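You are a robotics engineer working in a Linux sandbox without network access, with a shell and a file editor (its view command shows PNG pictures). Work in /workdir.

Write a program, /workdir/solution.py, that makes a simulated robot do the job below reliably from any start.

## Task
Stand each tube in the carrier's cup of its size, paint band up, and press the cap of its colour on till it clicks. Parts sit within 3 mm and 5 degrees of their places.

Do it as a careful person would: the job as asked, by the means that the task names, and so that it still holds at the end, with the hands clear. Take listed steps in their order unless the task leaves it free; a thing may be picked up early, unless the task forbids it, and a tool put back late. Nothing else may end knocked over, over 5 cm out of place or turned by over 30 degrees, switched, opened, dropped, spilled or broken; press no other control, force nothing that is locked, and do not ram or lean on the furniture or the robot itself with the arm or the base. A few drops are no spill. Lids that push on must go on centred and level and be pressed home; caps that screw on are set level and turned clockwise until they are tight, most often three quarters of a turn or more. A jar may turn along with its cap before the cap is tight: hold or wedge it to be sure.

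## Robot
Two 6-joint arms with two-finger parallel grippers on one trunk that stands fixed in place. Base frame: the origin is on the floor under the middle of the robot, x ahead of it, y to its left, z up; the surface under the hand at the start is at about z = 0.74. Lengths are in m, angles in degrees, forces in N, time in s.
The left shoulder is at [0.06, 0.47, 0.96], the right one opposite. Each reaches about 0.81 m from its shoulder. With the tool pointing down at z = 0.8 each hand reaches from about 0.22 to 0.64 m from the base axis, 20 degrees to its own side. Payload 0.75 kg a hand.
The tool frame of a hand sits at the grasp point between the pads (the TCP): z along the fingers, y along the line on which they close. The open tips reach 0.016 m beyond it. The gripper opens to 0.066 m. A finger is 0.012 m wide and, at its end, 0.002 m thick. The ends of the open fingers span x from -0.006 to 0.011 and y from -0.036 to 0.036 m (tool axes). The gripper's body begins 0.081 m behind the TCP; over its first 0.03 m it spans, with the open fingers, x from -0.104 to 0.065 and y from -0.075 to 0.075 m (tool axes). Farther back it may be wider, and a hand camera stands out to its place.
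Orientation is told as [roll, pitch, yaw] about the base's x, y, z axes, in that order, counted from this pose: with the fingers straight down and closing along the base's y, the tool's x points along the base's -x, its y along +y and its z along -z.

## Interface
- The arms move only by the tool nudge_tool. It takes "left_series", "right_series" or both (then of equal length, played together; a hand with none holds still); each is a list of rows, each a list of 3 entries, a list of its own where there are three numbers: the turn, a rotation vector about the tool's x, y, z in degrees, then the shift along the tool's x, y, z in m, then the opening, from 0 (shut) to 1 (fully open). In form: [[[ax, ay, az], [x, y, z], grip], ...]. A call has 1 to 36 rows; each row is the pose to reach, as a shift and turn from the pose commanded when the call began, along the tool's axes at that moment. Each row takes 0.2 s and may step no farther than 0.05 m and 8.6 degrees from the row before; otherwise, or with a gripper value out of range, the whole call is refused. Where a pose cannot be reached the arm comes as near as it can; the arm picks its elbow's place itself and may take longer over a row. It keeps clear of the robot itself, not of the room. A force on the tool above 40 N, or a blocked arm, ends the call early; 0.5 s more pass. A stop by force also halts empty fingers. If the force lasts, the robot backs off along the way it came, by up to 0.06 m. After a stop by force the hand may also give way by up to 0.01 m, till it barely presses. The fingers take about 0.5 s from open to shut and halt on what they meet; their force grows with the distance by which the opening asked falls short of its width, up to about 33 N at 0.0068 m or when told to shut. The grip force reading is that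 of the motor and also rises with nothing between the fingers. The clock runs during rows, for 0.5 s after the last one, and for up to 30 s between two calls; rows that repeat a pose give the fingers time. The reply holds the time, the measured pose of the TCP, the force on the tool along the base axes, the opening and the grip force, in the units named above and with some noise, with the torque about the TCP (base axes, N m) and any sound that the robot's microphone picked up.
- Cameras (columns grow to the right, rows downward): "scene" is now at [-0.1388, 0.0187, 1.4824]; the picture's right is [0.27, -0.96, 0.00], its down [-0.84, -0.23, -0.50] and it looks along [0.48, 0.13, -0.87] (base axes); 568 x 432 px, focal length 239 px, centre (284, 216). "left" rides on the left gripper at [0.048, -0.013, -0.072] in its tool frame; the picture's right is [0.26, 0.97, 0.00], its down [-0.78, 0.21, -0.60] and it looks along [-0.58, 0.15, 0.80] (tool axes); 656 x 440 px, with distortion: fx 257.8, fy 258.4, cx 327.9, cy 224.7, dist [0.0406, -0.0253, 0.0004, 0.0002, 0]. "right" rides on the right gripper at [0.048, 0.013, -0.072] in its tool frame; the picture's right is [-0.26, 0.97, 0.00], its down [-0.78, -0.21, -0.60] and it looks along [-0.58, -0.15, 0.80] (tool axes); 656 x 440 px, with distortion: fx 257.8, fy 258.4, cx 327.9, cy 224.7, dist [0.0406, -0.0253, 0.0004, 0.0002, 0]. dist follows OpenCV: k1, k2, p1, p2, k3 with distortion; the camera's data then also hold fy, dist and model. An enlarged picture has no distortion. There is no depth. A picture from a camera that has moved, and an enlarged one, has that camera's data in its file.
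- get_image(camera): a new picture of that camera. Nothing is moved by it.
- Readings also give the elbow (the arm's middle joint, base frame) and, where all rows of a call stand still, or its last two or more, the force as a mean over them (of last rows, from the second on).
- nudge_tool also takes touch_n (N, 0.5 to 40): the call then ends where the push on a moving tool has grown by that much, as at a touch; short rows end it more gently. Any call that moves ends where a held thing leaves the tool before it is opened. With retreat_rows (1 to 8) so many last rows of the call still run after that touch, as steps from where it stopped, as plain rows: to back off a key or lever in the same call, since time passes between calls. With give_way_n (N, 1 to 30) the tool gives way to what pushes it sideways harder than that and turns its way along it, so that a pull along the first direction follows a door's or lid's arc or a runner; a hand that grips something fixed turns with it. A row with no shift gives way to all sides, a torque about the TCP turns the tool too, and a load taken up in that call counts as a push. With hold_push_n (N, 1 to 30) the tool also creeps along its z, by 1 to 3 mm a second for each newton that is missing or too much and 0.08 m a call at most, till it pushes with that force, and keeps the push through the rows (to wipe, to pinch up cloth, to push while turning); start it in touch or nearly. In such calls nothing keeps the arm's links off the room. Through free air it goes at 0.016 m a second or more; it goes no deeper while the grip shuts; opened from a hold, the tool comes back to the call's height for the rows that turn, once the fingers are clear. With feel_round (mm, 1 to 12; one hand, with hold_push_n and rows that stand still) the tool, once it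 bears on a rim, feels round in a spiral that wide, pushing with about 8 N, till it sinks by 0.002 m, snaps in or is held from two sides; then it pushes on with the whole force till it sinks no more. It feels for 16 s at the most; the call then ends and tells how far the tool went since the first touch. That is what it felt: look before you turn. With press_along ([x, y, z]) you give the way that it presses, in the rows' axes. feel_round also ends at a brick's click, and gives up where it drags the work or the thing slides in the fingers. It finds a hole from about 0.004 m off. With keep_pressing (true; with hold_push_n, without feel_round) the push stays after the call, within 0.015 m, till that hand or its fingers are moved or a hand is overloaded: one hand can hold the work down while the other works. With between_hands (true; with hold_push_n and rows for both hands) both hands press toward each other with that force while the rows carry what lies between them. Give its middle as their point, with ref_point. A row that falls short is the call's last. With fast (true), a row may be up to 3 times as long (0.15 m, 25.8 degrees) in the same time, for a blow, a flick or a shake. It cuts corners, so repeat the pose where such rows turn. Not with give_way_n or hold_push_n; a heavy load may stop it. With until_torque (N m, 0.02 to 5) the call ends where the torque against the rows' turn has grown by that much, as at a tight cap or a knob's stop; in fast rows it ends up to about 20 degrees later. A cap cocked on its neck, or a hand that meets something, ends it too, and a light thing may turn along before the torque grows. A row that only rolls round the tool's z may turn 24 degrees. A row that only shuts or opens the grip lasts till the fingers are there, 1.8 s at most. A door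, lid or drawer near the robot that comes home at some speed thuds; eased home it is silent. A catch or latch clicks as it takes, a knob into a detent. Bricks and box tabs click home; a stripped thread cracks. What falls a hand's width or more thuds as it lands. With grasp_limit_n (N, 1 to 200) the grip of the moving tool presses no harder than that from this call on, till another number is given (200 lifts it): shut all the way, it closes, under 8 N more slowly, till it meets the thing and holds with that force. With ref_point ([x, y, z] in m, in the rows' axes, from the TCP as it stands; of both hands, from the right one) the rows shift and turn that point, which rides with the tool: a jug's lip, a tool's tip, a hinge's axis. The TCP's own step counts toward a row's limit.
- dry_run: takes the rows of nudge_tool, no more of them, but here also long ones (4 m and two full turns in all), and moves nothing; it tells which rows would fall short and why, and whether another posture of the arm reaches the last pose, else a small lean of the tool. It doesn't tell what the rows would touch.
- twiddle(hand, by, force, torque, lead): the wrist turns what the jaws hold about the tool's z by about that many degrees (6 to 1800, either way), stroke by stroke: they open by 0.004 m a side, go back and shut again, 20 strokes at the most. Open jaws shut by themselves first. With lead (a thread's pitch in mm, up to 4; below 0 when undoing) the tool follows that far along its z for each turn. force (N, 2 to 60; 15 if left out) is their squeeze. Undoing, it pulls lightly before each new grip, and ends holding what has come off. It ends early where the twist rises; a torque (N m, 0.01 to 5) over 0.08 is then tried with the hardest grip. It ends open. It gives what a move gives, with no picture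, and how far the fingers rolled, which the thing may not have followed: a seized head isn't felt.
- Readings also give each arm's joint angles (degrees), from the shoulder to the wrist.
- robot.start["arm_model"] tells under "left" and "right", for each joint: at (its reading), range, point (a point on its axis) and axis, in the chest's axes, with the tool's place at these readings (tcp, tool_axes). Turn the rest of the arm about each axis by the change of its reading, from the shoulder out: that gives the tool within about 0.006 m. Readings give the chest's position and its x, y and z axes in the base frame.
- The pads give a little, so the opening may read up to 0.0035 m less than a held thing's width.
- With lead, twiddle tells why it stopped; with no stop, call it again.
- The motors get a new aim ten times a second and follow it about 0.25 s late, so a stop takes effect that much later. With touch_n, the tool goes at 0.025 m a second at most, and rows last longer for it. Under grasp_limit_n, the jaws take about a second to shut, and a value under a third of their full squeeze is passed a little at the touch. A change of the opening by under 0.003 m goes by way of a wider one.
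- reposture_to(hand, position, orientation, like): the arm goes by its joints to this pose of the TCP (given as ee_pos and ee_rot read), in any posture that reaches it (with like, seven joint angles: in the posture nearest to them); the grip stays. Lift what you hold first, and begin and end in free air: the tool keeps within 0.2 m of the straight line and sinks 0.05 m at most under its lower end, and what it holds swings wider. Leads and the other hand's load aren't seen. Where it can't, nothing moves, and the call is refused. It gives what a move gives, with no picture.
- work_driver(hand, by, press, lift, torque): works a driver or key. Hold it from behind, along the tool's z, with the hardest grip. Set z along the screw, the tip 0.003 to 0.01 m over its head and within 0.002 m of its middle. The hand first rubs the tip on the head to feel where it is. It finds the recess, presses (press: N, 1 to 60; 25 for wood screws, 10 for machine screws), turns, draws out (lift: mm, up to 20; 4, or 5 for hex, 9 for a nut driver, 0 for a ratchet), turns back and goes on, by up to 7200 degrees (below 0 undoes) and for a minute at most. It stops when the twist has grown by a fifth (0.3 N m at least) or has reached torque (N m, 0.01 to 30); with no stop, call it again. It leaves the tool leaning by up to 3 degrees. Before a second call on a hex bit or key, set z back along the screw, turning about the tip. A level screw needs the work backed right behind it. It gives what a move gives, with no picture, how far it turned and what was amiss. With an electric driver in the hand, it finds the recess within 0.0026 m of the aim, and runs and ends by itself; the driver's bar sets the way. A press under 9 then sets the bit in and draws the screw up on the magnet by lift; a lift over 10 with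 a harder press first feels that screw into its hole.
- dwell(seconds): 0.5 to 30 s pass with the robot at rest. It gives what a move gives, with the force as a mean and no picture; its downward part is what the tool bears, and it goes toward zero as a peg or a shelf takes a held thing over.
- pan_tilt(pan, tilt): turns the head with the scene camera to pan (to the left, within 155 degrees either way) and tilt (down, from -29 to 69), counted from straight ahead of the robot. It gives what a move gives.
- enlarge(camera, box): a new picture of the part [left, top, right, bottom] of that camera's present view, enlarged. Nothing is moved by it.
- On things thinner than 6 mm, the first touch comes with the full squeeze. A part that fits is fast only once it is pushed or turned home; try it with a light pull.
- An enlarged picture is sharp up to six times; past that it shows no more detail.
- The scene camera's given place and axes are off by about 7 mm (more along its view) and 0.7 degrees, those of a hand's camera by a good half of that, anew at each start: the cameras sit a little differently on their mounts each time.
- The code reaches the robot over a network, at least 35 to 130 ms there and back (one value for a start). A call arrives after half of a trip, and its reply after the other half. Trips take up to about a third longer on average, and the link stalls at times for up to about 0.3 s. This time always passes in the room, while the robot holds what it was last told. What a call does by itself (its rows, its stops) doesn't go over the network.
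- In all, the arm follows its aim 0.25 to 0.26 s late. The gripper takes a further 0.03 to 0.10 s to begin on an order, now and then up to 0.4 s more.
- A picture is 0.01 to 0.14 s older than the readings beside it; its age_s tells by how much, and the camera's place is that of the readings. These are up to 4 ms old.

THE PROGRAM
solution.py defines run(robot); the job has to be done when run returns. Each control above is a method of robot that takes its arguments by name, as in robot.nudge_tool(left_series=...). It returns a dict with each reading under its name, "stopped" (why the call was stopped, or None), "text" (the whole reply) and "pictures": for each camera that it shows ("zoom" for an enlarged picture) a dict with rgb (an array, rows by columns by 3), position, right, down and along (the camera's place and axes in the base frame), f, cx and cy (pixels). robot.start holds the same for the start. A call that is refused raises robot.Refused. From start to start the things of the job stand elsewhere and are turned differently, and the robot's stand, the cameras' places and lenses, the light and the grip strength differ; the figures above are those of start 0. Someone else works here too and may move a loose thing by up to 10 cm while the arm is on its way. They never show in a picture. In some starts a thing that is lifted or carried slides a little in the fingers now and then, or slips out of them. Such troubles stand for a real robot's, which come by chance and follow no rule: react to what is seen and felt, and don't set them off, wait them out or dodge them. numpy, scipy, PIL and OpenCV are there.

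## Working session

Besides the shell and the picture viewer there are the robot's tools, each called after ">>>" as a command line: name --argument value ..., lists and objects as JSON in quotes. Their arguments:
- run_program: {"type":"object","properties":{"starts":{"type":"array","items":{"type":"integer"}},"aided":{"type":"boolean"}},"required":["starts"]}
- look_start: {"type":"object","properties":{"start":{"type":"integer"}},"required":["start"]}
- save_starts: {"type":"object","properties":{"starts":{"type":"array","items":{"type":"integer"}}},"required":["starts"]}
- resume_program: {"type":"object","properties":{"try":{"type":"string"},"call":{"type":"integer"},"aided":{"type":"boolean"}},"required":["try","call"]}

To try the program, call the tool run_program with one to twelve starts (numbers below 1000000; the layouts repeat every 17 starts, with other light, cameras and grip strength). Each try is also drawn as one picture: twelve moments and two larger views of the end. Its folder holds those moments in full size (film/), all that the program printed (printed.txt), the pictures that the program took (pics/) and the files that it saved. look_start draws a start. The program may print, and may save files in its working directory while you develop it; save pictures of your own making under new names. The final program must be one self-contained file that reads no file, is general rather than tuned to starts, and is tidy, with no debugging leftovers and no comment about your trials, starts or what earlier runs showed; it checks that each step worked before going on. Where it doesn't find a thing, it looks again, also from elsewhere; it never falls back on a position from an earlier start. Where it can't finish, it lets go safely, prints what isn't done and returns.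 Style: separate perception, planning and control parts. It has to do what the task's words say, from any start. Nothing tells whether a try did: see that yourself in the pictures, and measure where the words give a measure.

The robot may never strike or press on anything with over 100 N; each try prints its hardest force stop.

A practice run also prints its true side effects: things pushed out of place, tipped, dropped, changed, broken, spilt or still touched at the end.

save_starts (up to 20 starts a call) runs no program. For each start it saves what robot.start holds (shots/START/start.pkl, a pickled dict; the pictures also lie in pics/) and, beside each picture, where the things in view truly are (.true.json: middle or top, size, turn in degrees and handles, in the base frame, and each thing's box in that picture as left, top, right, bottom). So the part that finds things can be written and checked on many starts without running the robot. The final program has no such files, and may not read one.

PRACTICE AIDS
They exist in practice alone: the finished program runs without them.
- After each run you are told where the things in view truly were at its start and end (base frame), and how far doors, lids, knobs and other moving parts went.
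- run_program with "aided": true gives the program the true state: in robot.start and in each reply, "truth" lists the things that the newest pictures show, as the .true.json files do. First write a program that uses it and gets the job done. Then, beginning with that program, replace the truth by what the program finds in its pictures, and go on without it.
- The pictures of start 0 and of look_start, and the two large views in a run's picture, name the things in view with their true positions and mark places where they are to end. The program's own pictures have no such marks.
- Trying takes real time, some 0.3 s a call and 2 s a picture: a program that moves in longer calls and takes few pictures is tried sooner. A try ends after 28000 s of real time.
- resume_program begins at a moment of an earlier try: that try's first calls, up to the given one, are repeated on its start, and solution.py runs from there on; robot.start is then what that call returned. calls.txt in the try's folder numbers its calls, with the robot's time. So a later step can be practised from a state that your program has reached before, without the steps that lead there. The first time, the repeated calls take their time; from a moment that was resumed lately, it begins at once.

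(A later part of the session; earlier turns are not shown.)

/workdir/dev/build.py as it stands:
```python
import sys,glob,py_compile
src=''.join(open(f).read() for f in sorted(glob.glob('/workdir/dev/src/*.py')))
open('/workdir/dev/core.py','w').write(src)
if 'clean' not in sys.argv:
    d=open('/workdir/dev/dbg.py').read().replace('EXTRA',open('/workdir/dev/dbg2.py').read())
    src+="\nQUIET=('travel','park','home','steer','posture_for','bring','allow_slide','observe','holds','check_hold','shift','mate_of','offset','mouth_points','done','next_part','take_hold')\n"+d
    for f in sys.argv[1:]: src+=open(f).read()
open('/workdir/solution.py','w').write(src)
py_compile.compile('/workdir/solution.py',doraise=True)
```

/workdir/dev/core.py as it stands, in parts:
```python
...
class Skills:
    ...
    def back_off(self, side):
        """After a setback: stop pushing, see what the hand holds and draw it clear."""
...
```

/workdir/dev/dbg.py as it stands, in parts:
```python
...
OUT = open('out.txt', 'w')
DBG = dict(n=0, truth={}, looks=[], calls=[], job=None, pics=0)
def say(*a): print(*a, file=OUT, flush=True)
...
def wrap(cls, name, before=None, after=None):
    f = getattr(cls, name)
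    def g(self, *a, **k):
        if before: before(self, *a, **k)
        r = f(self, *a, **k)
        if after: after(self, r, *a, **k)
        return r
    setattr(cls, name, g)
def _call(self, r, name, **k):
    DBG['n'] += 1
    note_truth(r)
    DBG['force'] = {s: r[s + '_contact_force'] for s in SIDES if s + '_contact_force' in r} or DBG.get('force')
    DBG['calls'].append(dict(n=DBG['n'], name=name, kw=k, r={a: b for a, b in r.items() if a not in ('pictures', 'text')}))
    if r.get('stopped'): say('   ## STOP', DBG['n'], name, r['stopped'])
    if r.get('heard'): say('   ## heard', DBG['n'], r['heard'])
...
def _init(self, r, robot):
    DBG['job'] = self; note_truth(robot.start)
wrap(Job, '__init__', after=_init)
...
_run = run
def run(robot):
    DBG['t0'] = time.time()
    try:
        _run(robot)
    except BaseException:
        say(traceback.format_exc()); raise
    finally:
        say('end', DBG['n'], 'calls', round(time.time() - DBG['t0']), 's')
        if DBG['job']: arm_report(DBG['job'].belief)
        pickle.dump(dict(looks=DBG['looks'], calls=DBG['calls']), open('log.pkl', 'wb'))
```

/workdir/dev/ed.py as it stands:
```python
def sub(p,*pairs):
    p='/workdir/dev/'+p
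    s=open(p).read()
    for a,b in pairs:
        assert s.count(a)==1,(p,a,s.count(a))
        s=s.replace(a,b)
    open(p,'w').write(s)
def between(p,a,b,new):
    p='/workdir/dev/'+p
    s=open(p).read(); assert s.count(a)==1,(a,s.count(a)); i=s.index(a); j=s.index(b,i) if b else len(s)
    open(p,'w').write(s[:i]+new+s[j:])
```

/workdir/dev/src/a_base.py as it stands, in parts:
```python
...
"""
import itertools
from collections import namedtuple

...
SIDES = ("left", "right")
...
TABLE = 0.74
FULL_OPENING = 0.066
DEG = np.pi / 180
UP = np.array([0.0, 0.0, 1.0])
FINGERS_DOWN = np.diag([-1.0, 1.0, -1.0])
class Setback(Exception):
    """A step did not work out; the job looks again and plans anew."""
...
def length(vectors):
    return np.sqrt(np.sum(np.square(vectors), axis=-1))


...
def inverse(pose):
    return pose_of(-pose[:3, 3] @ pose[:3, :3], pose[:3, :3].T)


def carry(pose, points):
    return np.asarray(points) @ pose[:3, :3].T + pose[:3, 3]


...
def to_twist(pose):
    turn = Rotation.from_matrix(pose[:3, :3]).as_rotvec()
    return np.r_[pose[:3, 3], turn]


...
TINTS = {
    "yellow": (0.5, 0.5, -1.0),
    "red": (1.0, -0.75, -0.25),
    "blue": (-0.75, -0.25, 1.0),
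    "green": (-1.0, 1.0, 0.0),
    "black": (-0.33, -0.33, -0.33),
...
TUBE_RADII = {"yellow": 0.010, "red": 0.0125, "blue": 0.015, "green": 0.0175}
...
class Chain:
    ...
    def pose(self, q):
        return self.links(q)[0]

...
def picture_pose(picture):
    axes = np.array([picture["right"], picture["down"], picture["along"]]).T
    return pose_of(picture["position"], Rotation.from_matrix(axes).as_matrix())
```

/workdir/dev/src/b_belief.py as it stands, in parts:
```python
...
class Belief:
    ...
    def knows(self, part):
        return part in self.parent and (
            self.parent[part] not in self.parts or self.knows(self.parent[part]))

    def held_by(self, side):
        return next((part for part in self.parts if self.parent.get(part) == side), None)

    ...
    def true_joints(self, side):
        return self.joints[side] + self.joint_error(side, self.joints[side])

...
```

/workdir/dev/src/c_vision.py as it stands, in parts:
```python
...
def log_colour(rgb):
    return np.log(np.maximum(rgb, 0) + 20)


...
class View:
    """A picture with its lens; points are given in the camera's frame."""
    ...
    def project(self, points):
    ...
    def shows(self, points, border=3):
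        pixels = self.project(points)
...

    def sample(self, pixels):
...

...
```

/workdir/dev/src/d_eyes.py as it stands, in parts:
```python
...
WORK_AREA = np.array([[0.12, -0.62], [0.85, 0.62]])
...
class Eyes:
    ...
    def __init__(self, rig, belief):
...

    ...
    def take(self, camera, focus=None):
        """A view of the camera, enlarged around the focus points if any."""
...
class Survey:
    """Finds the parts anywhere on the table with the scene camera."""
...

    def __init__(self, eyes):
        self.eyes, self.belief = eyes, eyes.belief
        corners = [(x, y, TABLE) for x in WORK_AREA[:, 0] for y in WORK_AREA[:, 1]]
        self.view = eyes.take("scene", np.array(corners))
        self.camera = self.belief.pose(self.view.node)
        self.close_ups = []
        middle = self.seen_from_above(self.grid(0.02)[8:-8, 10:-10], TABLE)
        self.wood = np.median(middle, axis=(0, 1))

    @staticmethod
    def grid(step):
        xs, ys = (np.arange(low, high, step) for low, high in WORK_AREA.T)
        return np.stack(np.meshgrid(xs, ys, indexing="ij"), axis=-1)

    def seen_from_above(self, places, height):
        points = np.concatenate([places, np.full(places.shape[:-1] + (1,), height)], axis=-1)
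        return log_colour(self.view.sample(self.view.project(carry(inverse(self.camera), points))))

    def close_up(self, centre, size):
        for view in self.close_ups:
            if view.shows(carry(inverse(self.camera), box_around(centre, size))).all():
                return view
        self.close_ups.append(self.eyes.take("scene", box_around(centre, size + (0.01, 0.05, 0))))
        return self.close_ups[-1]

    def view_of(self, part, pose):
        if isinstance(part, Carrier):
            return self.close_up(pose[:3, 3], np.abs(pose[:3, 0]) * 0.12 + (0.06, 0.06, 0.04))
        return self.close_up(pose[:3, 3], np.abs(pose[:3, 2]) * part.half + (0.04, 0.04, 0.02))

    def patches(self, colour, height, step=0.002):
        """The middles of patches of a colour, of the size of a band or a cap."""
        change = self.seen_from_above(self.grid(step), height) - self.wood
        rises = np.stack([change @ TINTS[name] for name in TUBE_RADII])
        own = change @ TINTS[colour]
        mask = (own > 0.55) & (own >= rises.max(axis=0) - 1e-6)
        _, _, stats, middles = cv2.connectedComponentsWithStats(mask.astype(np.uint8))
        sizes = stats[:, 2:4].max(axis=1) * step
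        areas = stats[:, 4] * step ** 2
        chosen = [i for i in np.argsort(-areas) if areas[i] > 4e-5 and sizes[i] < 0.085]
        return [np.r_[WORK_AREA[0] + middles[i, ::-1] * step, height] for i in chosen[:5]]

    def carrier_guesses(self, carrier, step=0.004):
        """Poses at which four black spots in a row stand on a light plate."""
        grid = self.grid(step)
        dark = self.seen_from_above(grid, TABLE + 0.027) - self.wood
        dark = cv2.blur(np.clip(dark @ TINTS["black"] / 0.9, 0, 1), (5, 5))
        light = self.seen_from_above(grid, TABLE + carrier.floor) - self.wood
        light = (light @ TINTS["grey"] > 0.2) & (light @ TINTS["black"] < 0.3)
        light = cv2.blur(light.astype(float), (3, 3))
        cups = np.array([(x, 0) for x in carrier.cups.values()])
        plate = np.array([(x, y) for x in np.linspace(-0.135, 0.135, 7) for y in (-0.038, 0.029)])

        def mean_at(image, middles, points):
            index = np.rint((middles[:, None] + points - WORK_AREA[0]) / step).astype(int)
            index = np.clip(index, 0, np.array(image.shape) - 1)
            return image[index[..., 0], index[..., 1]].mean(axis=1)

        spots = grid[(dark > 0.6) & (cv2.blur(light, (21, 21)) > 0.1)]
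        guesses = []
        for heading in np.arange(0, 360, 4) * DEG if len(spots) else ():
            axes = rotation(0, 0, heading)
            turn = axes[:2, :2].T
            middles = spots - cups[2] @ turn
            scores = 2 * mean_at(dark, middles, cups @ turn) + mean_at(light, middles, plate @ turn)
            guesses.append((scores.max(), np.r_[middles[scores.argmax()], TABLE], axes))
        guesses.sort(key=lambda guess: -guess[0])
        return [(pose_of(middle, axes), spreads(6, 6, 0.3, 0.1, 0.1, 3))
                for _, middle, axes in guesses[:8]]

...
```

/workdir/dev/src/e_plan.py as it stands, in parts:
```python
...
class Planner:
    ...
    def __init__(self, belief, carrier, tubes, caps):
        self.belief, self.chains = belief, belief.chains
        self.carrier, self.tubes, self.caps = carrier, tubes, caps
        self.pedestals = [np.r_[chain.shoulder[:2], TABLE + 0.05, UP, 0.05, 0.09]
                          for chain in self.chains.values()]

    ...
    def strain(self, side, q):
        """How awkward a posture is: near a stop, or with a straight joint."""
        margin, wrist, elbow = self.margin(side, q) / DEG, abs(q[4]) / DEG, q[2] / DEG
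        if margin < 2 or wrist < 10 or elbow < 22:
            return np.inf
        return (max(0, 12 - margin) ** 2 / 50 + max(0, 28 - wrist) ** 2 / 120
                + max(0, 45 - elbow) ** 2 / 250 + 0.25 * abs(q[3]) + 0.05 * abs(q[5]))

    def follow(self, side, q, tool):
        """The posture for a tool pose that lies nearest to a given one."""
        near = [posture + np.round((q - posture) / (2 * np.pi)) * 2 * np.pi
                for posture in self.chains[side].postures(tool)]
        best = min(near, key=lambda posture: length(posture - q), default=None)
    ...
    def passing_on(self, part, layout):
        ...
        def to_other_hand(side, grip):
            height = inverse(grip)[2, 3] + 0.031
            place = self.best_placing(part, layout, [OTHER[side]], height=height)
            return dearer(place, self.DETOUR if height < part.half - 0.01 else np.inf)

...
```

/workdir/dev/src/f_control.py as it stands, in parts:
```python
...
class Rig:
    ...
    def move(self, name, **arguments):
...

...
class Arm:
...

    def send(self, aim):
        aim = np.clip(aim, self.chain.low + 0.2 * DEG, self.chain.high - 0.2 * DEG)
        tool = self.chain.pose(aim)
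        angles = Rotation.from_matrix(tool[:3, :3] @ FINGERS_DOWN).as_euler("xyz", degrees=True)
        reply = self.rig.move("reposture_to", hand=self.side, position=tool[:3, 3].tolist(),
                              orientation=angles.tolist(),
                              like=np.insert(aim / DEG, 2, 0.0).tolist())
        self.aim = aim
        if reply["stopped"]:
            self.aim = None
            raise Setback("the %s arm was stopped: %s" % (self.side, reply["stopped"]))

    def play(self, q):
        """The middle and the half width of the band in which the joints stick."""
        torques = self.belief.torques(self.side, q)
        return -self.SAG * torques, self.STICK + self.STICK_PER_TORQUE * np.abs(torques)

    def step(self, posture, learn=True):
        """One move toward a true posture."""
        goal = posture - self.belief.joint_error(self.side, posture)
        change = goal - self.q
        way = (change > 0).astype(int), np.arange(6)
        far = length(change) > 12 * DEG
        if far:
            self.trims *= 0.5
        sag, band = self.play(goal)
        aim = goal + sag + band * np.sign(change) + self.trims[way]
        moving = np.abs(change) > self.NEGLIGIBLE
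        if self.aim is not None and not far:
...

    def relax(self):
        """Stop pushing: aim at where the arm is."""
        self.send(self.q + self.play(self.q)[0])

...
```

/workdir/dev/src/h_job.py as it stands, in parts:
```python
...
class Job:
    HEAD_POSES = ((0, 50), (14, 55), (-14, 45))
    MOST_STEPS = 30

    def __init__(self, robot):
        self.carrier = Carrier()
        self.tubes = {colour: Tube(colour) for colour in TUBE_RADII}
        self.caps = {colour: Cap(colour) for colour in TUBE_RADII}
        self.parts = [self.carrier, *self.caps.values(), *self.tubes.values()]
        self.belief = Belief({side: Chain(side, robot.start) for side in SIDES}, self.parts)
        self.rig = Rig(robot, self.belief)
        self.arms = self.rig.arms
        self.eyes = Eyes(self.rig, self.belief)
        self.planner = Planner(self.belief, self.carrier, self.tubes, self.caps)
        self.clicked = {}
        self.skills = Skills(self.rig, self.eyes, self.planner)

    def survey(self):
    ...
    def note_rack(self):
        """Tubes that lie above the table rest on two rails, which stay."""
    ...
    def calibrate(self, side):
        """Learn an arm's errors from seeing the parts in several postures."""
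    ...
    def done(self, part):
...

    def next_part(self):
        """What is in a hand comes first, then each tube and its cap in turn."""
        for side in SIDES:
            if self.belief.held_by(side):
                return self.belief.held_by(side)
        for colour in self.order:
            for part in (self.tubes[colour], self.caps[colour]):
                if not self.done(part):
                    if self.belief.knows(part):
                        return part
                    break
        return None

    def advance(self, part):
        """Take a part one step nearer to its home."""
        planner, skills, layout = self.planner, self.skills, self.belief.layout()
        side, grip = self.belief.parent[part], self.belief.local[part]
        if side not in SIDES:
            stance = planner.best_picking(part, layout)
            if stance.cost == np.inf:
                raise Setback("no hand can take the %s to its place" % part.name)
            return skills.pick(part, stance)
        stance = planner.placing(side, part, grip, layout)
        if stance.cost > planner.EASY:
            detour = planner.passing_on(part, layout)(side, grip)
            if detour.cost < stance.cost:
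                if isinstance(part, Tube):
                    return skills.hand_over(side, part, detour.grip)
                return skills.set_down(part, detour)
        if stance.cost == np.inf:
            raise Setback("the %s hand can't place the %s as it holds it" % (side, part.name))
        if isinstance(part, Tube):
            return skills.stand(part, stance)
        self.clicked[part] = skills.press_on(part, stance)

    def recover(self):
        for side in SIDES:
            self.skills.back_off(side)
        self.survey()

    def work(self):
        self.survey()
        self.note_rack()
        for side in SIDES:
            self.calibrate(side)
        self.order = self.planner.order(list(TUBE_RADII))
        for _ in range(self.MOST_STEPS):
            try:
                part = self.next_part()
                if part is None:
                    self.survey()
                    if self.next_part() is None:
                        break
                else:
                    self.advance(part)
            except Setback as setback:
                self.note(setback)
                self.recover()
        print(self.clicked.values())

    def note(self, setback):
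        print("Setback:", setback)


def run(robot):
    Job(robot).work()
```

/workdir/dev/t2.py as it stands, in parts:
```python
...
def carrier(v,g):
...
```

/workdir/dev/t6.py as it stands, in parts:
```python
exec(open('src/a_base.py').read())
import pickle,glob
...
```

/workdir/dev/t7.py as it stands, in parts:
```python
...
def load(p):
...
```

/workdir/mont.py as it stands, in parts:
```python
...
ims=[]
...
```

```bash
cd /workdir/runs/016_start11; grep -vE "^     [0-9]+ (left|right|scene) .* found n" out.txt | cut -c1-170 | head -60; sed -n 100,140p calls.txt; cd ../016_start10;  grep -vE "^     [0-9]+ (left|right|scene) .* found n" out.txt | cut -c1-170 | head -40; grep -A9 "layout 10" /workdir/v/plan_all.txt; grep -A9 "layout 11" /workdir/v/plan_all.txt
```

```text
0 [0s cpu 0] work
0 [0s cpu 0] survey
   search carrier True [ 644.99 -176.07  739.99] err [  1.89 -10.07  -0.01] tilt 0/0.0
   search yellow cap True [488.33 -39.03 750.3 ] err [ 4.33 -7.03  0.3 ] tilt 0/0.0
   search red cap True [ 477.32 -326.9   750.3 ] err [-1.68 -6.9   0.3 ] tilt 0/0.0
   search blue cap True [324.37 -79.1  750.3 ] err [ 3.37 -3.1   0.3 ] tilt 0/0.0
   search green cap True [ 300.9  -257.89  750.3 ] err [-0.1  -3.89  0.3 ] tilt 0/0.0
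   search yellow tube False  
   search red tube True [454.94 261.05 762.67] err [14.94 -2.95 -7.33] tilt 90/90.1
   search blue tube True [459.56 455.87 764.66] err [19.56 -0.13 -8.34] tilt 90/89.5
   search green tube True [456.9  326.25 768.8 ] err [16.9  -1.75 -8.2 ] tilt 90/89.8
   search yellow tube False  
   search yellow tube False  
48 [54s cpu 11] note_rack
48 [54s cpu 11] calibrate left
   left off [-0.39  0.13  0.19  1.69 -1.85  0.  ] sd [0.11 0.5  0.45 0.16 0.17 0.43] flex [ 0.   -0.06  0.02  0.03  0.08  0.  ]
      mount [-2.23  1.13  9.94  0.37 -0.15 -0.08] sd [0.6  0.77 0.92 0.12 0.26 0.33]
   right off [0. 0. 0. 0. 0. 0.] sd [0.7 0.8 0.8 1.5 1.5 2.5] flex [0. 0. 0. 0. 0. 0.]
      mount [0. 0. 0. 0. 0. 0.] sd [4.  4.  4.  0.4 0.4 0.4]
82 [80s cpu 12] calibrate right
   left off [-0.33  0.09  0.21  1.7  -1.87 -0.  ] sd [0.09 0.49 0.44 0.16 0.16 0.43] flex [ 0.   -0.05  0.02  0.03  0.08  0.  ]
      mount [-2.18  0.97 10.36  0.37 -0.15 -0.08] sd [0.59 0.73 0.81 0.12 0.25 0.33]
   right off [-0.5   0.17 -0.25 -0.69  0.81 -2.43] sd [0.11 0.37 0.38 0.14 0.14 0.42] flex [ 0.    0.01 -0.06  0.07  0.05  0.  ]
      mount [ 0.33 -0.59 -0.39  0.3  -0.32 -0.31] sd [0.66 0.54 0.69 0.11 0.25 0.32]
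122 [109s cpu 15] advance red tube
122 [109s cpu 16] pick red tube 
122 [109s cpu 16] grasp red tube  
      step 129 miss [ 0.3  -0.52  1.58] turn [ 0.18 -0.22  0.07] F [0.6, 0.3, 2.1]
      step 132 miss [0.57 0.37 0.53] turn [ 0.05 -0.12  0.29] F [0.8, -1.0, 1.3]
      step 135 miss [-0.02 -0.44 -0.12] turn [-0.12 -0.04  0.31] F [0.7, -0.7, 1.1]
      step 137 miss [-1.17 -0.24 -1.16] turn [-0.03  0.27 -0.28] F [0.7, 0.9, -4.8]
      step 138 miss [-0.6   1.2  -0.89] turn [-0.17  0.04  0.11] F [0.4, 0.2, -4.0]
140 [122s cpu 16] advance red tube
140 [122s cpu 16] hand_over left red tube 
147 [128s cpu 16] grasp red tube  
      step 156 miss [-1.38 -0.77 -1.18] turn [-0.09  0.31  0.16] F [-2.5, -3.4, 0.2]
158 [139s cpu 17] note reposture_to was refused: it found no way there; nothing moved
158 [139s cpu 17] recover
158 [139s cpu 17] back_off left
158 [139s cpu 17] back_off right
158 [139s cpu 17] survey
   search yellow tube False  
   search yellow tube False  
   search yellow tube True [452.91 393.99 757.1 ] err [12.91  1.99 -8.9 ] tilt 90/90.4
199 [170s cpu 19] advance red tube
199 [170s cpu 19] hand_over left red tube 
206 [177s cpu 19] grasp red tube  
      step 215 miss [-1.36 -0.83 -1.43] turn [-0.07 -0.09 -0.04] F [-1.8, -3.6, 0.8]
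      step 218 miss [-0.24 -0.46 -0.22] turn [-0.35 -0.11  0.1 ] F [-2.4, -3.2, -0.5]
220 [189s cpu 20] note reposture_to was refused: it found no way there; nothing moved
220 [189s cpu 20] recover
220 [189s cpu 20] back_off left
      step 221 miss [ 1.93  0.53 -1.23] turn [ 0.08 -0.02  0.02] F [3.0, -4.4, -3.3]
      step 222 miss [ 0.18  0.32 -0.5 ] turn [-0.02 -0.11 -0.07] F [2.6, -2.9, -3.7]
222 [191s cpu 20] back_off right
222 [191s cpu 20] survey
242 [206s cpu 20] advance red tube
242 [206s cpu 20] hand_over left red tube 
249 [213s cpu 20] grasp red tube  
      step 258 miss [-1.08 -0.75 -1.4 ] turn [ 0.09  0.31 -0.05] F [-2.4, -1.8, 0.2]
100 81.6 s reposture_to
101 82.7 s reposture_to
102 83.8 s reposture_to
103 84.8 s reposture_to
104 85.9 s reposture_to
105 87.0 s reposture_to
106 88.1 s reposture_to
107 89.2 s reposture_to
108 90.2 s reposture_to
109 91.6 s dwell
110 91.7 s get_image
111 92.9 s reposture_to
112 94.0 s reposture_to
113 95.0 s reposture_to
114 96.1 s reposture_to
115 97.2 s reposture_to
116 98.2 s reposture_to
117 99.3 s reposture_to
118 100.6 s dwell
119 100.7 s get_image
120 102.1 s reposture_to
121 103.3 s reposture_to
122 104.5 s reposture_to
123 108.3 s nudge_tool
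124 109.5 s reposture_to
125 110.7 s reposture_to
126 111.8 s reposture_to
127 113.2 s dwell
128 113.2 s get_image
129 114.1 s reposture_to
130 115.5 s dwell
131 115.6 s get_image
132 116.5 s reposture_to
133 117.9 s dwell
134 118.0 s get_image
135 118.8 s reposture_to
136 120.2 s nudge_tool
137 121.1 s reposture_to
138 122.0 s reposture_to
139 123.3 s dwell
140 123.4 s get_image
0 [0s cpu 0] work
0 [0s cpu 0] survey
   search carrier True [607.57  87.66 740.01] err [9.53 1.93 0.01] tilt 0/0.0
   search yellow cap True [545.86 -97.28 750.3 ] err [8.86 1.72 0.3 ] tilt 0/0.0
   search red cap True [ 603.84 -119.39  750.3 ] err [9.84 2.61 0.3 ] tilt 0/0.0
   search blue cap True [ 310.14 -258.12  750.29] err [8.14 2.88 0.29] tilt 0/0.0
   search green cap True [ 432.43 -137.02  750.29] err [8.43 1.98 0.29] tilt 0/0.0
   search yellow tube False  
   search red tube True [402.35 268.01 763.25] err [12.35  4.01 -6.75] tilt 90/89.9
   search blue tube True [404.2  463.66 764.02] err [14.2   7.66 -8.98] tilt 90/89.2
   search green tube True [401.09 332.22 771.66] err [11.09  4.22 -5.34] tilt 90/89.1
   search yellow tube False  
   search yellow tube True [400.26 396.41 757.56] err [10.26  4.41 -8.44] tilt 90/90.5
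43 [47s cpu 8] note_rack
43 [47s cpu 8] calibrate left
   left off [-0.78 -0.07  0.08  0.64  0.17  0.08] sd [0.11 0.32 0.33 0.12 0.12 0.41] flex [ 0.    0.01 -0.07  0.11  0.12  0.  ]
      mount [ 1.46 -0.59 -8.51  0.05 -0.05 -0.17] sd [0.53 0.53 0.66 0.09 0.25 0.32]
   right off [0. 0. 0. 0. 0. 0.] sd [0.7 0.8 0.8 1.5 1.5 2.5] flex [0. 0. 0. 0. 0. 0.]
      mount [0. 0. 0. 0. 0. 0.] sd [4.  4.  4.  0.4 0.4 0.4]
83 [79s cpu 9] calibrate right
   left off [-0.5   0.19 -0.12  0.64  0.26  0.12] sd [0.09 0.31 0.33 0.12 0.12 0.41] flex [ 0.    0.01 -0.14  0.08  0.12  0.  ]
      mount [ 1.27 -1.23 -7.46  0.03 -0.05 -0.18] sd [0.53 0.49 0.6  0.09 0.25 0.32]
   right off [ 0.21  0.14 -0.2  -1.8   0.41  0.95] sd [0.09 0.48 0.43 0.15 0.16 0.42] flex [ 0.    0.01 -0.08  0.07 -0.03  0.  ]
      mount [ 5.18  0.52  4.02  0.37 -0.24 -0.22] sd [0.58 0.64 0.74 0.1  0.25 0.33]
117 [105s cpu 13] advance yellow tube
117 [105s cpu 13] note no hand can take the yellow tube to its place
117 [105s cpu 13] recover
117 [105s cpu 13] back_off left
117 [105s cpu 13] back_off right
117 [105s cpu 13] survey
127 [111s cpu 13] advance yellow tube
127 [111s cpu 13] note no hand can take the yellow tube to its place
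127 [111s cpu 13] recover
127 [111s cpu 13] back_off left
127 [111s cpu 13] back_off right
127 [111s cpu 13] survey
137 [115s cpu 13] advance yellow tube
137 [115s cpu 13] note no hand can take the yellow tube to its place
137 [115s cpu 13] recover
137 [115s cpu 13] back_off left
== layout 10 ['yellow', 'blue', 'red', 'green'] 7.1 s
   each yellow tube  3.8 | l c3.2 lean 10 q [  16   17  135   -9   19 -156] | l c0.0 lean 80 q [ 28  52  88   8 -40  -5] |  0.1
   each yellow cap   5.7 | r c0.2 lean 30 q [ 41  49  77 -23  27  40] | l c0.0 lean 30 q [27 50 50 -3 50  5] | r c0.2 lean 30 q [ 59  46  84 -32  27  55] 3.8
   each blue tube    1.7 | l c1.5 lean 18 q [  2  32 106   1  61   2] | l c0.2 lean 72 q [ 36  49  87 -13 -29  10] |  0.1
   each blue cap     1.9 | r c0.2 lean 48 q [ 42  29 157   1 -54   0] | r c1.2 lean 48 q [45 62 35  2 35 -3] |  0.4
   each red tube     2.3 | l c1.9 lean 18 q [27 39 92  9 66 22] | l c0.4 lean 72 q [ 32  49  88  -3 -29   2] |  0.1
   each red cap      5.9 | r c0.0 lean 30 q [34 54 67 -4 29  6] | l c0.4 lean 30 q [32 49 53  1 49 -1] | r c0.2 lean 30 q [ 59  46  84 -32  27  55] 3.7
   each green tube   1.5 | l c1.1 lean 18 q [19 34 99  6 64 15] | l c0.4 lean 72 q [ 53  53  78  56 -34 -41] |  0.1
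   each green cap    0.3 | r c0.3 lean 30 q [ 51  58  59 -22  84 138] | r c0.1 lean 30 q [44 51 48  2 51 -4] |  0.5
  total each 23.1
== layout 11 ['yellow', 'red', 'blue', 'green'] 5.7 s
   each yellow tube  9.8 | l c1.9 lean 10 q [  12   26  117   -5   27 -164] | r c2.9 lean 72 q [ 18  68  47 -78 -22  69] |  0.1
   each yellow cap   3.7 | r c2.4 lean 55 q [ 37  50  90 -69 -28  47] | r c0.5 lean 55 q [25 61 41 -8 24  9] |  0.2
   each red tube     6.8 | l c1.4 lean 0 q [ 29  32 103   0  45  29] | r c0.4 lean 72 q [ 21  55  75 -46 -28  36] |  0.1
   each red cap      0.7 | r c0.3 lean 40 q [   9   57   64   24   91 -148] | r c0.0 lean 40 q [ 25  51  53   7  37 -10] |  0.4
   each blue tube    6.5 | l c1.2 lean 0 q [  2  25 116   0  39   2] | r c0.3 lean 72 q [ 24  46  95 -29 -36  19] |  0.2
   each blue cap     0.3 | r c0.3 lean 30 q [ 64  57  60 -17  88 148] | r c0.0 lean 30 q [28 41 66  2 42 -4] |  0.5
   each green tube   5.9 | l c0.9 lean 0 q [ 21  27 110   0  43  21] | r c0.0 lean 72 q [ 33  38 114   3 -44  -1] |  0.2
   each green cap    0.3 | r c0.3 lean 30 q [  34   36  105   13   67 -164] | r c0.0 lean 30 q [33 29 89 -1 32  3] |  0.6
  total each 33.9
```

```bash
cd /workdir/runs/016_start11; python3 - <<'E'
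import pickle
s=pickle.load(open('/workdir/shots/0/start.pkl','rb')); print(s['arm_model']['left']['range'])
E
ls pics | head -150 | tr '\n' ' '; ls ov | head -60 | tr '\n' ' '; grep -n "refus" calls.txt | head -3; sed -n 140,165p calls.txt
```

```text
[[-175.0, 175.0], [-104.0, 70.0], [0.0, 0.0], [2.0, 178.0], [-175.0, 175.0], [-105.0, 126.0], [-175.0, 175.0]]
000_left.json 000_left.png 000_right.json 000_right.png 000_scene.json 000_scene.png 010_scene.json 010_scene.png 011_zoom.json 011_zoom.png 012_zoom.json 012_zoom.png 013_zoom.json 013_zoom.png 014_zoom.json 014_zoom.png 015_zoom.json 015_zoom.png 016_zoom.json 016_zoom.png 017_zoom.json 017_zoom.png 018_zoom.json 018_zoom.png 019_zoom.json 019_zoom.png 020_zoom.json 020_zoom.png 021_zoom.json 021_zoom.png 022_zoom.json 022_zoom.png 023_zoom.json 023_zoom.png 025_zoom.json 025_zoom.png 026_zoom.json 026_zoom.png 027_zoom.json 027_zoom.png 028_zoom.json 028_zoom.png 032_scene.json 032_scene.png 033_zoom.json 033_zoom.png 034_zoom.json 034_zoom.png 035_zoom.json 035_zoom.png 036_zoom.json 036_zoom.png 037_zoom.json 037_zoom.png 038_zoom.json 038_zoom.png 039_zoom.json 039_zoom.png 042_scene.json 042_scene.png 043_zoom.json 043_zoom.png 044_zoom.json 044_zoom.png 045_zoom.json 045_zoom.png 046_zoom.json 046_zoom.png 047_zoom.json 047_zoom.png 048_zoom.json 048_zoom.png 049_zoom.json 049_zoom.png 050_zoom.json 050_zoom.png 051_zoom.json 051_zoom.png 057_left.json 057_left.png 067_left.json 067_left.png 078_left.json 078_left.png 088_left.json 088_left.png 097_right.json 097_right.png 1005_right.json 1005_right.png 1008_right.json 1008_right.png 1011_right.json 1011_right.png 1027_scene.json 1027_scene.png 1028_zoom.json 1028_zoom.png 1029_zoom.json 1029_zoom.png 102_right.json 102_right.png 1030_zoom.json 1030_zoom.png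 1031_zoom.json 1031_zoom.png 1032_zoom.json 1032_zoom.png 1033_zoom.json 1033_zoom.png 1040_left.json 1040_left.png 1048_right.json 1048_right.png 1051_right.json 1051_right.png 1054_right.json 1054_right.png 1070_scene.json 1070_scene.png 1071_zoom.json 1071_zoom.png 1072_zoom.json 1072_zoom.png 1073_zoom.json 1073_zoom.png 1074_zoom.json 1074_zoom.png 1075_zoom.json 1075_zoom.png 1076_zoom.json 1076_zoom.png 1083_left.json 1083_left.png 1091_right.json 1091_right.png 1094_right.json 1094_right.png 1097_right.json 1097_right.png 1113_scene.json 1113_scene.png 1114_zoom.json 1114_zoom.png 1115_zoom.json 1115_zoom.png 1116_zoom.json 1116_zoom.png 1117_zoom.json 1117_zoom.png 011_scene.jpg 012_scene.jpg 013_scene.jpg 014_scene.jpg 015_scene.jpg 016_scene.jpg 020_scene.jpg 031_scene.jpg 032_scene.jpg 033_scene.jpg 034_scene.jpg 035_scene.jpg 036_scene.jpg 041_scene.jpg 042_scene.jpg 043_scene.jpg 044_scene.jpg 045_scene.jpg 047_scene.jpg 048_scene.jpg 053_left.jpg 061_left.jpg 071_left.jpg 079_left.jpg 087_right.jpg 091_right.jpg 099_right.jpg 1006_scene.jpg 1007_scene.jpg 1008_scene.jpg 1009_scene.jpg 1010_scene.jpg 1017_left.jpg 1025_right.jpg 1028_right.jpg 1031_right.jpg 1048_scene.jpg 1049_scene.jpg 1050_scene.jpg 1051_scene.jpg 1052_scene.jpg 1059_left.jpg 1067_right.jpg 1070_right.jpg 1073_right.jpg 1090_scene.jpg 1091_scene.jpg 1092_scene.jpg 1093_scene.jpg 1094_scene.jpg 1101_left.jpg 1109_right.jpg 110_right.jpg 1112_right.jpg 1115_right.jpg 1132_scene.jpg 1133_scene.jpg 1134_scene.jpg 1135_scene.jpg 1136_scene.jpg 140 123.4 s get_image
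141 124.9 s reposture_to
142 126.1 s reposture_to
143 127.3 s reposture_to
144 128.5 s reposture_to
145 129.8 s reposture_to
146 131.1 s dwell
147 131.2 s get_image
148 132.7 s nudge_tool
149 134.0 s reposture_to
150 135.2 s reposture_to
151 136.5 s reposture_to
152 137.7 s reposture_to
153 139.0 s reposture_to
154 140.3 s dwell
155 140.4 s get_image
156 141.3 s reposture_to
157 142.7 s dwell
158 142.8 s get_image
159 144.2 s reposture_to
160 145.4 s reposture_to
161 146.7 s reposture_to
162 147.9 s reposture_to
163 149.1 s reposture_to
164 150.4 s reposture_to
165 151.6 s reposture_to
```

```bash
cd /workdir/runs/016_start11; python3 /workdir/mont.py /workdir/v/m.png 3 1 ov/147_left.jpg ov/155_right.jpg ov/158_right.jpg ov/220_right.jpg pics/011_zoom.png ov/016_scene.jpg; grep -E "^ +(147|155|158|220) " out.txt
```

```text
     147 left red tube found n 102 share 0.84 sur 0.6 innov [-0.07 -0.25  0.33] err [ 3.81 -3.35  0.13] tilt 0/0.3
     155 right red tube found n 142 share 0.89 sur 0.7 innov [ 0.25 -0.4  -0.59] err [ 4.07 -3.05 -0.31] tilt 0/0.3
     158 right red tube found n 143 share 0.85 sur 0.9 innov [ 0.43 -0.09  0.21] err [ 4.01 -4.06  0.08] tilt 0/0.3
     220 right red tube found n 142 share 0.84 sur 0.3 innov [ 0.15  0.   -0.02] err [ 4.45 -3.22  0.63] tilt 0/0.3
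```

View /workdir/v/m.png

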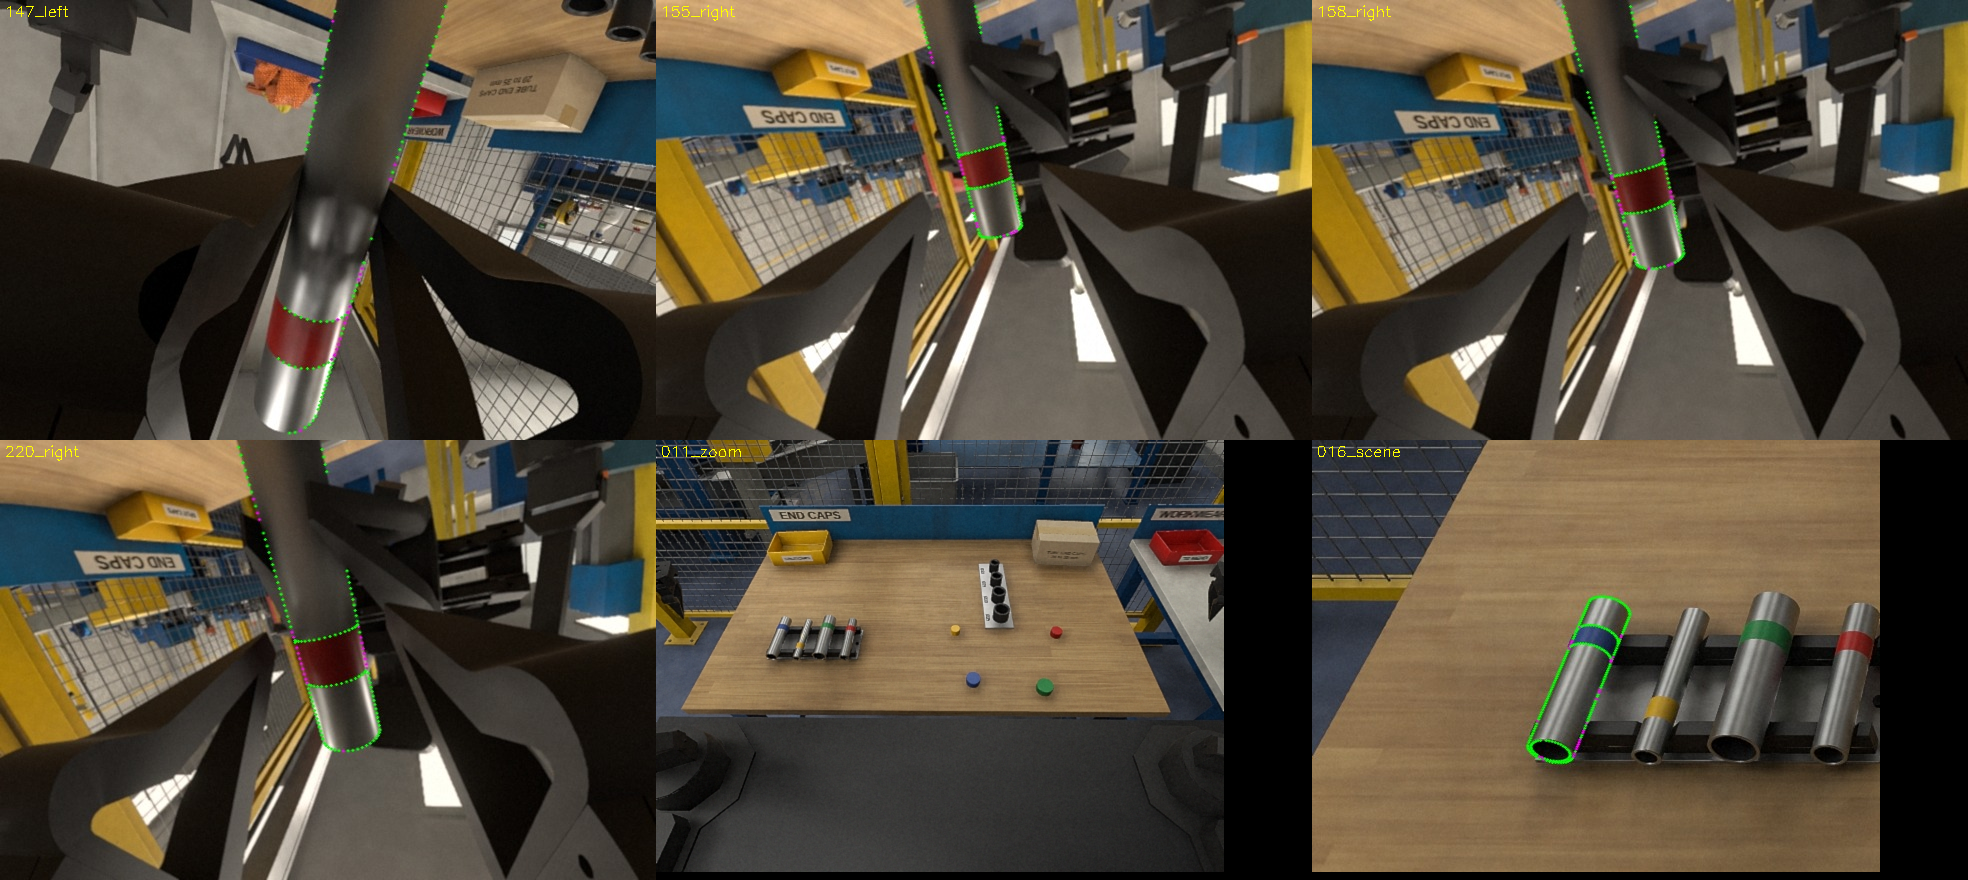

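```bash
cd /workdir/dev; python3 - <<'E'
from ed import *
between('src/f_control.py',"    def send(self, aim):","    def play(self, q):",'''    def send(self, aim):
        """Aim the joints; close to the other hand, only the tool can be aimed."""
        aim = np.clip(aim, self.chain.low + 0.2 * DEG, self.chain.high - 0.2 * DEG)
        tool = self.chain.pose(aim)
        angles = Rotation.from_matrix(tool[:3, :3] @ FINGERS_DOWN).as_euler("xyz", degrees=True)
        try:
            reply = self.rig.move("reposture_to", hand=self.side, position=tool[:3, 3].tolist(),
                                  orientation=angles.tolist(),
                                  like=np.insert(aim / DEG, 2, 0.0).tolist())
        except Setback:
            start = self.resting_aim() if self.aim is None else self.aim
            count = min(int(np.max(np.abs(aim - start)) / (1.5 * DEG)) + 2, 36)
            back = inverse(self.chain.pose(start))
            reply = self.nudge([to_twist(back @ self.chain.pose(q))
                                for q in np.linspace(start, aim, count + 1)[1:]])
        self.aim = aim
        self.check(reply)

    def nudge(self, twists, **options):
        series = [[(twist[3:] / DEG).tolist(), twist[:3].tolist(), self.opening] for twist in twists]
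        return self.rig.move("nudge_tool", **{self.side + "_series": series}, **options)

    def check(self, reply):
        if reply["stopped"]:
            self.aim = None
            raise Setback("the %s arm was stopped: %s" % (self.side, reply["stopped"]))

''')
between('src/f_control.py',"    def relax(self):",None,'''    def resting_aim(self):
        return self.q + self.play(self.q)[0]

    def relax(self):
        """Stop pushing: aim at where the arm is."""
        self.send(self.resting_aim())

    def set_fingers(self, width):
        self.opening = float(np.clip(width / FULL_OPENING, 0, 1))
        self.check(self.nudge(np.zeros((3, 6))))

    def press_down(self, force):
        down = -UP @ self.belief.pose(self.side)[:3, :3]
        self.nudge(np.zeros((8, 6)), hold_push_n=force, press_along=down.tolist())
        self.aim = None


''')
between('src/d_eyes.py',"    def __init__(self, eyes):\n        self.eyes, self.belief = eyes, eyes.belief","    def close_up(",'''    def __init__(self, eyes):
        self.eyes, self.belief = eyes, eyes.belief
        self.close_ups = []

    @property
    def camera(self):
        return self.belief.pose(("camera", "scene"))

    @functools.cached_property
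    def halves(self):
        """Views of the right and of the left half of the table."""
        return [self.eyes.take("scene", np.array([(x, y, TABLE) for x in WORK_AREA[:, 0]
                                                  for y in (0, edge)])) for edge in WORK_AREA[:, 1]]

    @staticmethod
    def grid(step):
        xs, ys = (np.arange(low, high, step) for low, high in WORK_AREA.T)
        return np.stack(np.meshgrid(xs, ys, indexing="ij"), axis=-1)

    def seen_from_above(self, step, height):
        """A map of the log colour at a height, with that of the table taken off."""
        places = self.grid(step)
        points = np.concatenate([places, np.full(places.shape[:-1] + (1,), height)], axis=-1)
        points = carry(inverse(self.camera), points)
        right, left = (view.sample(view.project(points)) for view in self.halves)
        colours = log_colour(np.where(self.halves[0].shows(points)[..., None], right, left))
        rows, columns = np.array(colours.shape[:2]) // 5
        return colours - np.median(colours[rows:-rows, columns:-columns], axis=(0, 1))

''')
sub('src/d_eyes.py',
("self.seen_from_above(self.grid(step), height) - self.wood","self.seen_from_above(step, height)"),
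("self.seen_from_above(grid, TABLE + 0.027) - self.wood","self.seen_from_above(step, TABLE + 0.027)"),
("self.seen_from_above(grid, TABLE + carrier.floor) - self.wood","self.seen_from_above(step, TABLE + carrier.floor)"),
("(own > 0.55)","(own > 0.45)"))
sub('src/a_base.py',("import itertools\nfrom collections import namedtuple","import functools\nimport itertools\nfrom collections import Counter, namedtuple"))
sub('src/e_plan.py',
("height = inverse(grip)[2, 3] + 0.031","height = inverse(grip)[2, 3] + 0.04"),
("""        self.pedestals =""","""        self.unlucky = {side: np.zeros((0, 6)) for side in SIDES}
        self.pedestals ="""),
('''        """How awkward a posture is: near a stop, or with a straight joint."""''',
'''        """How awkward a posture is: near a stop, straight, or like one that failed."""'''),
("""+ 0.25 * abs(q[3]) + 0.05 * abs(q[5]))
""","""+ 0.25 * abs(q[3]) + 0.05 * abs(q[5])
                + np.sum(np.exp(-(length(self.unlucky[side] - q) / (25 * DEG)) ** 2)))

    def avoid(self, side):
        self.unlucky[side] = np.vstack([self.unlucky[side], self.belief.true_joints(side)])
"""))
between('src/h_job.py',"    def next_part(self):","    def advance(",'''    def next_part(self):
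        """What is in a hand comes first, then each tube and its cap in turn.

        A part that keeps failing is left for later, and in the end given up.
        """
        for side in SIDES:
            if self.belief.held_by(side):
                return self.belief.held_by(side)
        due = [self.caps[colour] if self.done(self.tubes[colour]) else self.tubes[colour]
               for colour in self.order]
        due = [part for part in due if not self.done(part) and self.belief.knows(part)
               and self.failures[part] < self.MOST_FAILURES]
        return min(due, key=lambda part: self.failures[part] // 3, default=None)

''')
between('src/h_job.py',"    def recover(self):","def run(robot)",'''    def recover(self):
        for side in SIDES:
            self.planner.avoid(side)
            self.skills.back_off(side)
        self.survey()

    def work(self):
        self.survey()
        for side in SIDES:
            self.calibrate(side)
        self.note_rack()
        self.order = self.planner.order(list(TUBE_RADII))
        self.loop()

    def loop(self):
        for _ in range(self.MOST_STEPS):
            part = self.next_part()
            try:
                if part is None:
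                    self.survey()
                    if self.next_part() is None:
                        break
                else:
                    self.advance(part)
            except Setback as setback:
                self.note(setback)
                self.failures[part] += 1
                self.recover()
        print(self.clicked.values())

    def note(self, setback):
        print("Setback:", setback)


''')
sub('src/h_job.py',("    MOST_STEPS = 30\n","    MOST_STEPS, MOST_FAILURES = 60, 9\n"),("self.clicked = {}","self.clicked, self.failures = {}, Counter()"))
sub('dbg.py',("EXTRA\n",'''def node_name(n): return getattr(n, 'name', n)
def dump_state(job, *a):
    b = job.belief; os.makedirs('st', exist_ok=True)
    S = dict(start={k: v for k, v in DBG['start'].items()} if not DBG.get('dumped') else None,
        belief={k: getattr(b, k) for k in ('joints', 'openings', 'errors', 'mounts', 'fixtures', 'covariance')},
        parent={node_name(k): node_name(v) for k, v in b.parent.items()}, local={node_name(k): v for k, v in b.local.items()},
        arms={s: {k: getattr(a, k) for k in ('q', 'aim', 'width', 'trims', 'opening')} for s, a in job.arms.items()},
        order=getattr(job, 'order', None), truth=DBG['truth'], n=DBG['n'], real=DBG['real'], clicked={p.name: v for p, v in job.clicked.items()} if isinstance(job.clicked, dict) else [p.name for p in job.clicked])
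    DBG['dumped'] = True
    pickle.dump(S, open('st/%04d.pkl' % DBG['real'], 'wb'))
wrap(Job, 'advance', before=dump_state); wrap(Job, 'recover', before=dump_state)
def _note(self, r, setback):
    DBG['setbacks'] = DBG.get('setbacks', 0) + 1
    if DBG['setbacks'] > DBG.get('limit', 7): raise SystemExit('too many setbacks (practice limit)')
wrap(Job, 'note', after=_note)
EXTRA
'''),
("    DBG['job'] = self; note_truth","    DBG['job'] = self; DBG['start'] = robot.start; note_truth"),
("DBG = dict(n=0,","DBG = dict(n=0, real=0,"),
("    DBG['n'] += 1\n","    DBG['n'] += 1; DBG['real'] += 1\n"))
E
python3 build.py; cat > t11.py <<'E'
from replay import *
import sys,types
def load(p):
    m=json.load(open(p+'.json')); m['rgb']=np.array(Image.open(p+'.png').convert('RGB')); return m
for f in ('../runs/016_start11/pics/011_zoom','../runs/016_start10/pics/012_zoom','../runs/016_start10/pics/011_zoom'):
    try: m=load(f)
    except Exception as e: continue
    if m['f']>600: continue
    s=Survey.__new__(Survey); v=View('scene',m); s.__dict__['halves']=[v,v]
    s.belief=types.SimpleNamespace(pose=lambda n: picture_pose(m))
    print(f,m['f'])
    for c in TUBE_RADII: print(c,np.array(s.patches(c,0.76)).round(3).tolist())
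    a=s.seen_from_above(0.002,0.76)@TINTS['yellow']; print(a[130:170,485:515].max())
E
python3 t11.py
```

```text
../runs/016_start11/pics/011_zoom 337.4
yellow [[0.461, -0.039, 0.76], [0.42, 0.379, 0.76], [0.529, 0.614, 0.76]]
red [[0.463, -0.321, 0.76], [0.479, 0.253, 0.76]]
blue [[0.313, -0.08, 0.76], [0.481, 0.443, 0.76], [0.209, -0.209, 0.76], [0.51, -0.556, 0.76], [0.208, -0.256, 0.76]]
green [[0.292, -0.255, 0.76], [0.489, 0.32, 0.76]]
0.5946123600006104
../runs/016_start10/pics/012_zoom 337.0
yellow [[0.525, -0.096, 0.76], [0.375, 0.394, 0.76]]
red [[0.58, -0.116, 0.76], [0.437, 0.266, 0.76]]
blue [[0.305, -0.258, 0.76], [0.437, 0.461, 0.76]]
green [[0.424, -0.137, 0.76], [0.445, 0.336, 0.76]]
0.3854663372039795
```

>>> run_program --starts '[11,10]' --aided true

```text
start 11: the program crashed; ended at 648 s after 746 calls; force stops 0; side effects: none; picture: runs/017_start11/film.png
truly, at the start (base frame, m): tube carrier middle [0.643, -0.16, 0.763], turned -179.0 degrees; yellow banded tube middle [0.44, 0.392, 0.766], turned -90.0 degrees; red banded tube middle [0.44, 0.264, 0.77], turned -90.0 degrees; blue banded tube middle [0.44, 0.456, 0.773], turned -90.0 degrees; green banded tube middle [0.44, 0.328, 0.777], turned -90.0 degrees; end cap middle [0.484, -0.032, 0.75], turned -176.0 degrees; end cap middle [0.479, -0.32, 0.75], turned -9.0 degrees; end cap middle [0.321, -0.076, 0.75], turned -63.0 degrees; end cap middle [0.301, -0.254, 0.75], turned 77.0 degrees
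truly, at the end (base frame, m): tube carrier middle [0.643, -0.16, 0.763], turned -179.0 degrees; yellow banded tube middle [0.44, 0.392, 0.766], turned -90.0 degrees; red banded tube middle [0.682, -0.165, 0.813], turned 154.0 degrees; blue banded tube middle [0.613, -0.166, 0.813], turned 139.0 degrees; green banded tube middle [0.538, -0.167, 0.813], turned 140.0 degrees; end cap middle [0.484, -0.032, 0.75], turned -176.0 degrees; end cap middle [0.682, -0.165, 0.871], turned -129.0 degrees; end cap middle [0.613, -0.166, 0.871], turned 75.0 degrees; end cap middle [0.538, -0.167, 0.871], turned -53.0 degrees
Setback: no hand can take the yellow tube to its place
Setback: no hand can take the yellow tube to its place
Setback: no hand can take the yellow tube to its place
Setback: the blue cap isn't where it was
Setback: the blue cap isn't where it was
Setback: no hand can take the yellow tube to its place
Setback: no hand can take the yellow tube to its place
Setback: no hand can take the yellow tube to its place
too many setbacks (practice limit)

start 10: the program crashed; ended at 154 s after 173 calls; force stops 0; side effects: none; picture: runs/017_start10/film.png
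truly, at the start (base frame, m): tube carrier middle [0.593, 0.089, 0.763], turned -123.0 degrees; yellow banded tube middle [0.39, 0.392, 0.766], turned -90.0 degrees; red banded tube middle [0.39, 0.264, 0.77], turned -90.0 degrees; blue banded tube middle [0.39, 0.456, 0.773], turned -90.0 degrees; green banded tube middle [0.39, 0.328, 0.777], turned -90.0 degrees; end cap middle [0.537, -0.099, 0.75], turned 8.0 degrees; end cap middle [0.594, -0.122, 0.75], turned 144.0 degrees; end cap middle [0.302, -0.261, 0.75], turned -74.0 degrees; end cap middle [0.424, -0.139, 0.75], turned -101.0 degrees
truly, at the end (base frame, m): tube carrier middle [0.593, 0.089, 0.763], turned -123.0 degrees; yellow banded tube middle [0.655, 0.174, 0.813], turned 61.0 degrees; red banded tube middle [0.39, 0.264, 0.77], turned -90.0 degrees; blue banded tube middle [0.39, 0.456, 0.773], turned -90.0 degrees; green banded tube middle [0.39, 0.328, 0.777], turned -90.0 degrees; end cap middle [0.537, -0.099, 0.75], turned 8.0 degrees; end cap middle [0.594, -0.122, 0.75], turned 144.0 degrees; end cap middle [0.302, -0.261, 0.75], turned -74.0 degrees; end cap middle [0.424, -0.139, 0.75], turned -101.0 degrees; bench bin middle [0.795, 0.51, 0.77], turned -87.0 degrees
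Traceback (most recent call last):
  File "solution.py", line 2007, in run
    _run(robot)
    ~~~~^^^^^^^
  File "solution.py", line 1868, in run
    Job(robot).work()
    ~~~~~~~~~~~~~~~^^
  File "solution.py", line 1909, in g
    r = f(self, *a, **k)
  File "solution.py", line 1845, in work
    self.loop()
    ~~~~~~~~~^^
  File "solution.py", line 1909, in g
    r = f(self, *a, **k)
  File "solution.py", line 1856, in loop
    self.advance(part)
    ~~~~~~~~~~~~^^^^^^
  File "solution.py", line 1909, in g
    r = f(self, *a, **k)
  File "solution.py", line 1909, in g
    r = f(self, *a, **k)
  File "solution.py", line 1816, in advance
    stance = planner.best_picking(part, layout)
  File "solution.py", line 1172, in best_picking
    return cheapest([direct, self.picking(part, layout, self.passing_on(part, layout),
                                                        ~~~~~~~~~~~~~~~^^^^^^^^^^^^^^
  File "solution.py", line 1192, in passing_on
    obstacles, rests = self.obstacles(layout, (part,)), self.rests(part, layout)
                                                        ~~~~~~~~~~^^^^^^^^^^^^^^
  File "solution.py", line 1204, in rests
    rests += [(cost, pose_of(spots[i]))] * (cost < np.inf)
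             ~~~~~~~~~~~~~~~~~~~~~~~~~~~~^~~~~~~~~~~~~~~~~
TypeError: can't multiply sequence by non-int of type 'numpy.bool'
```

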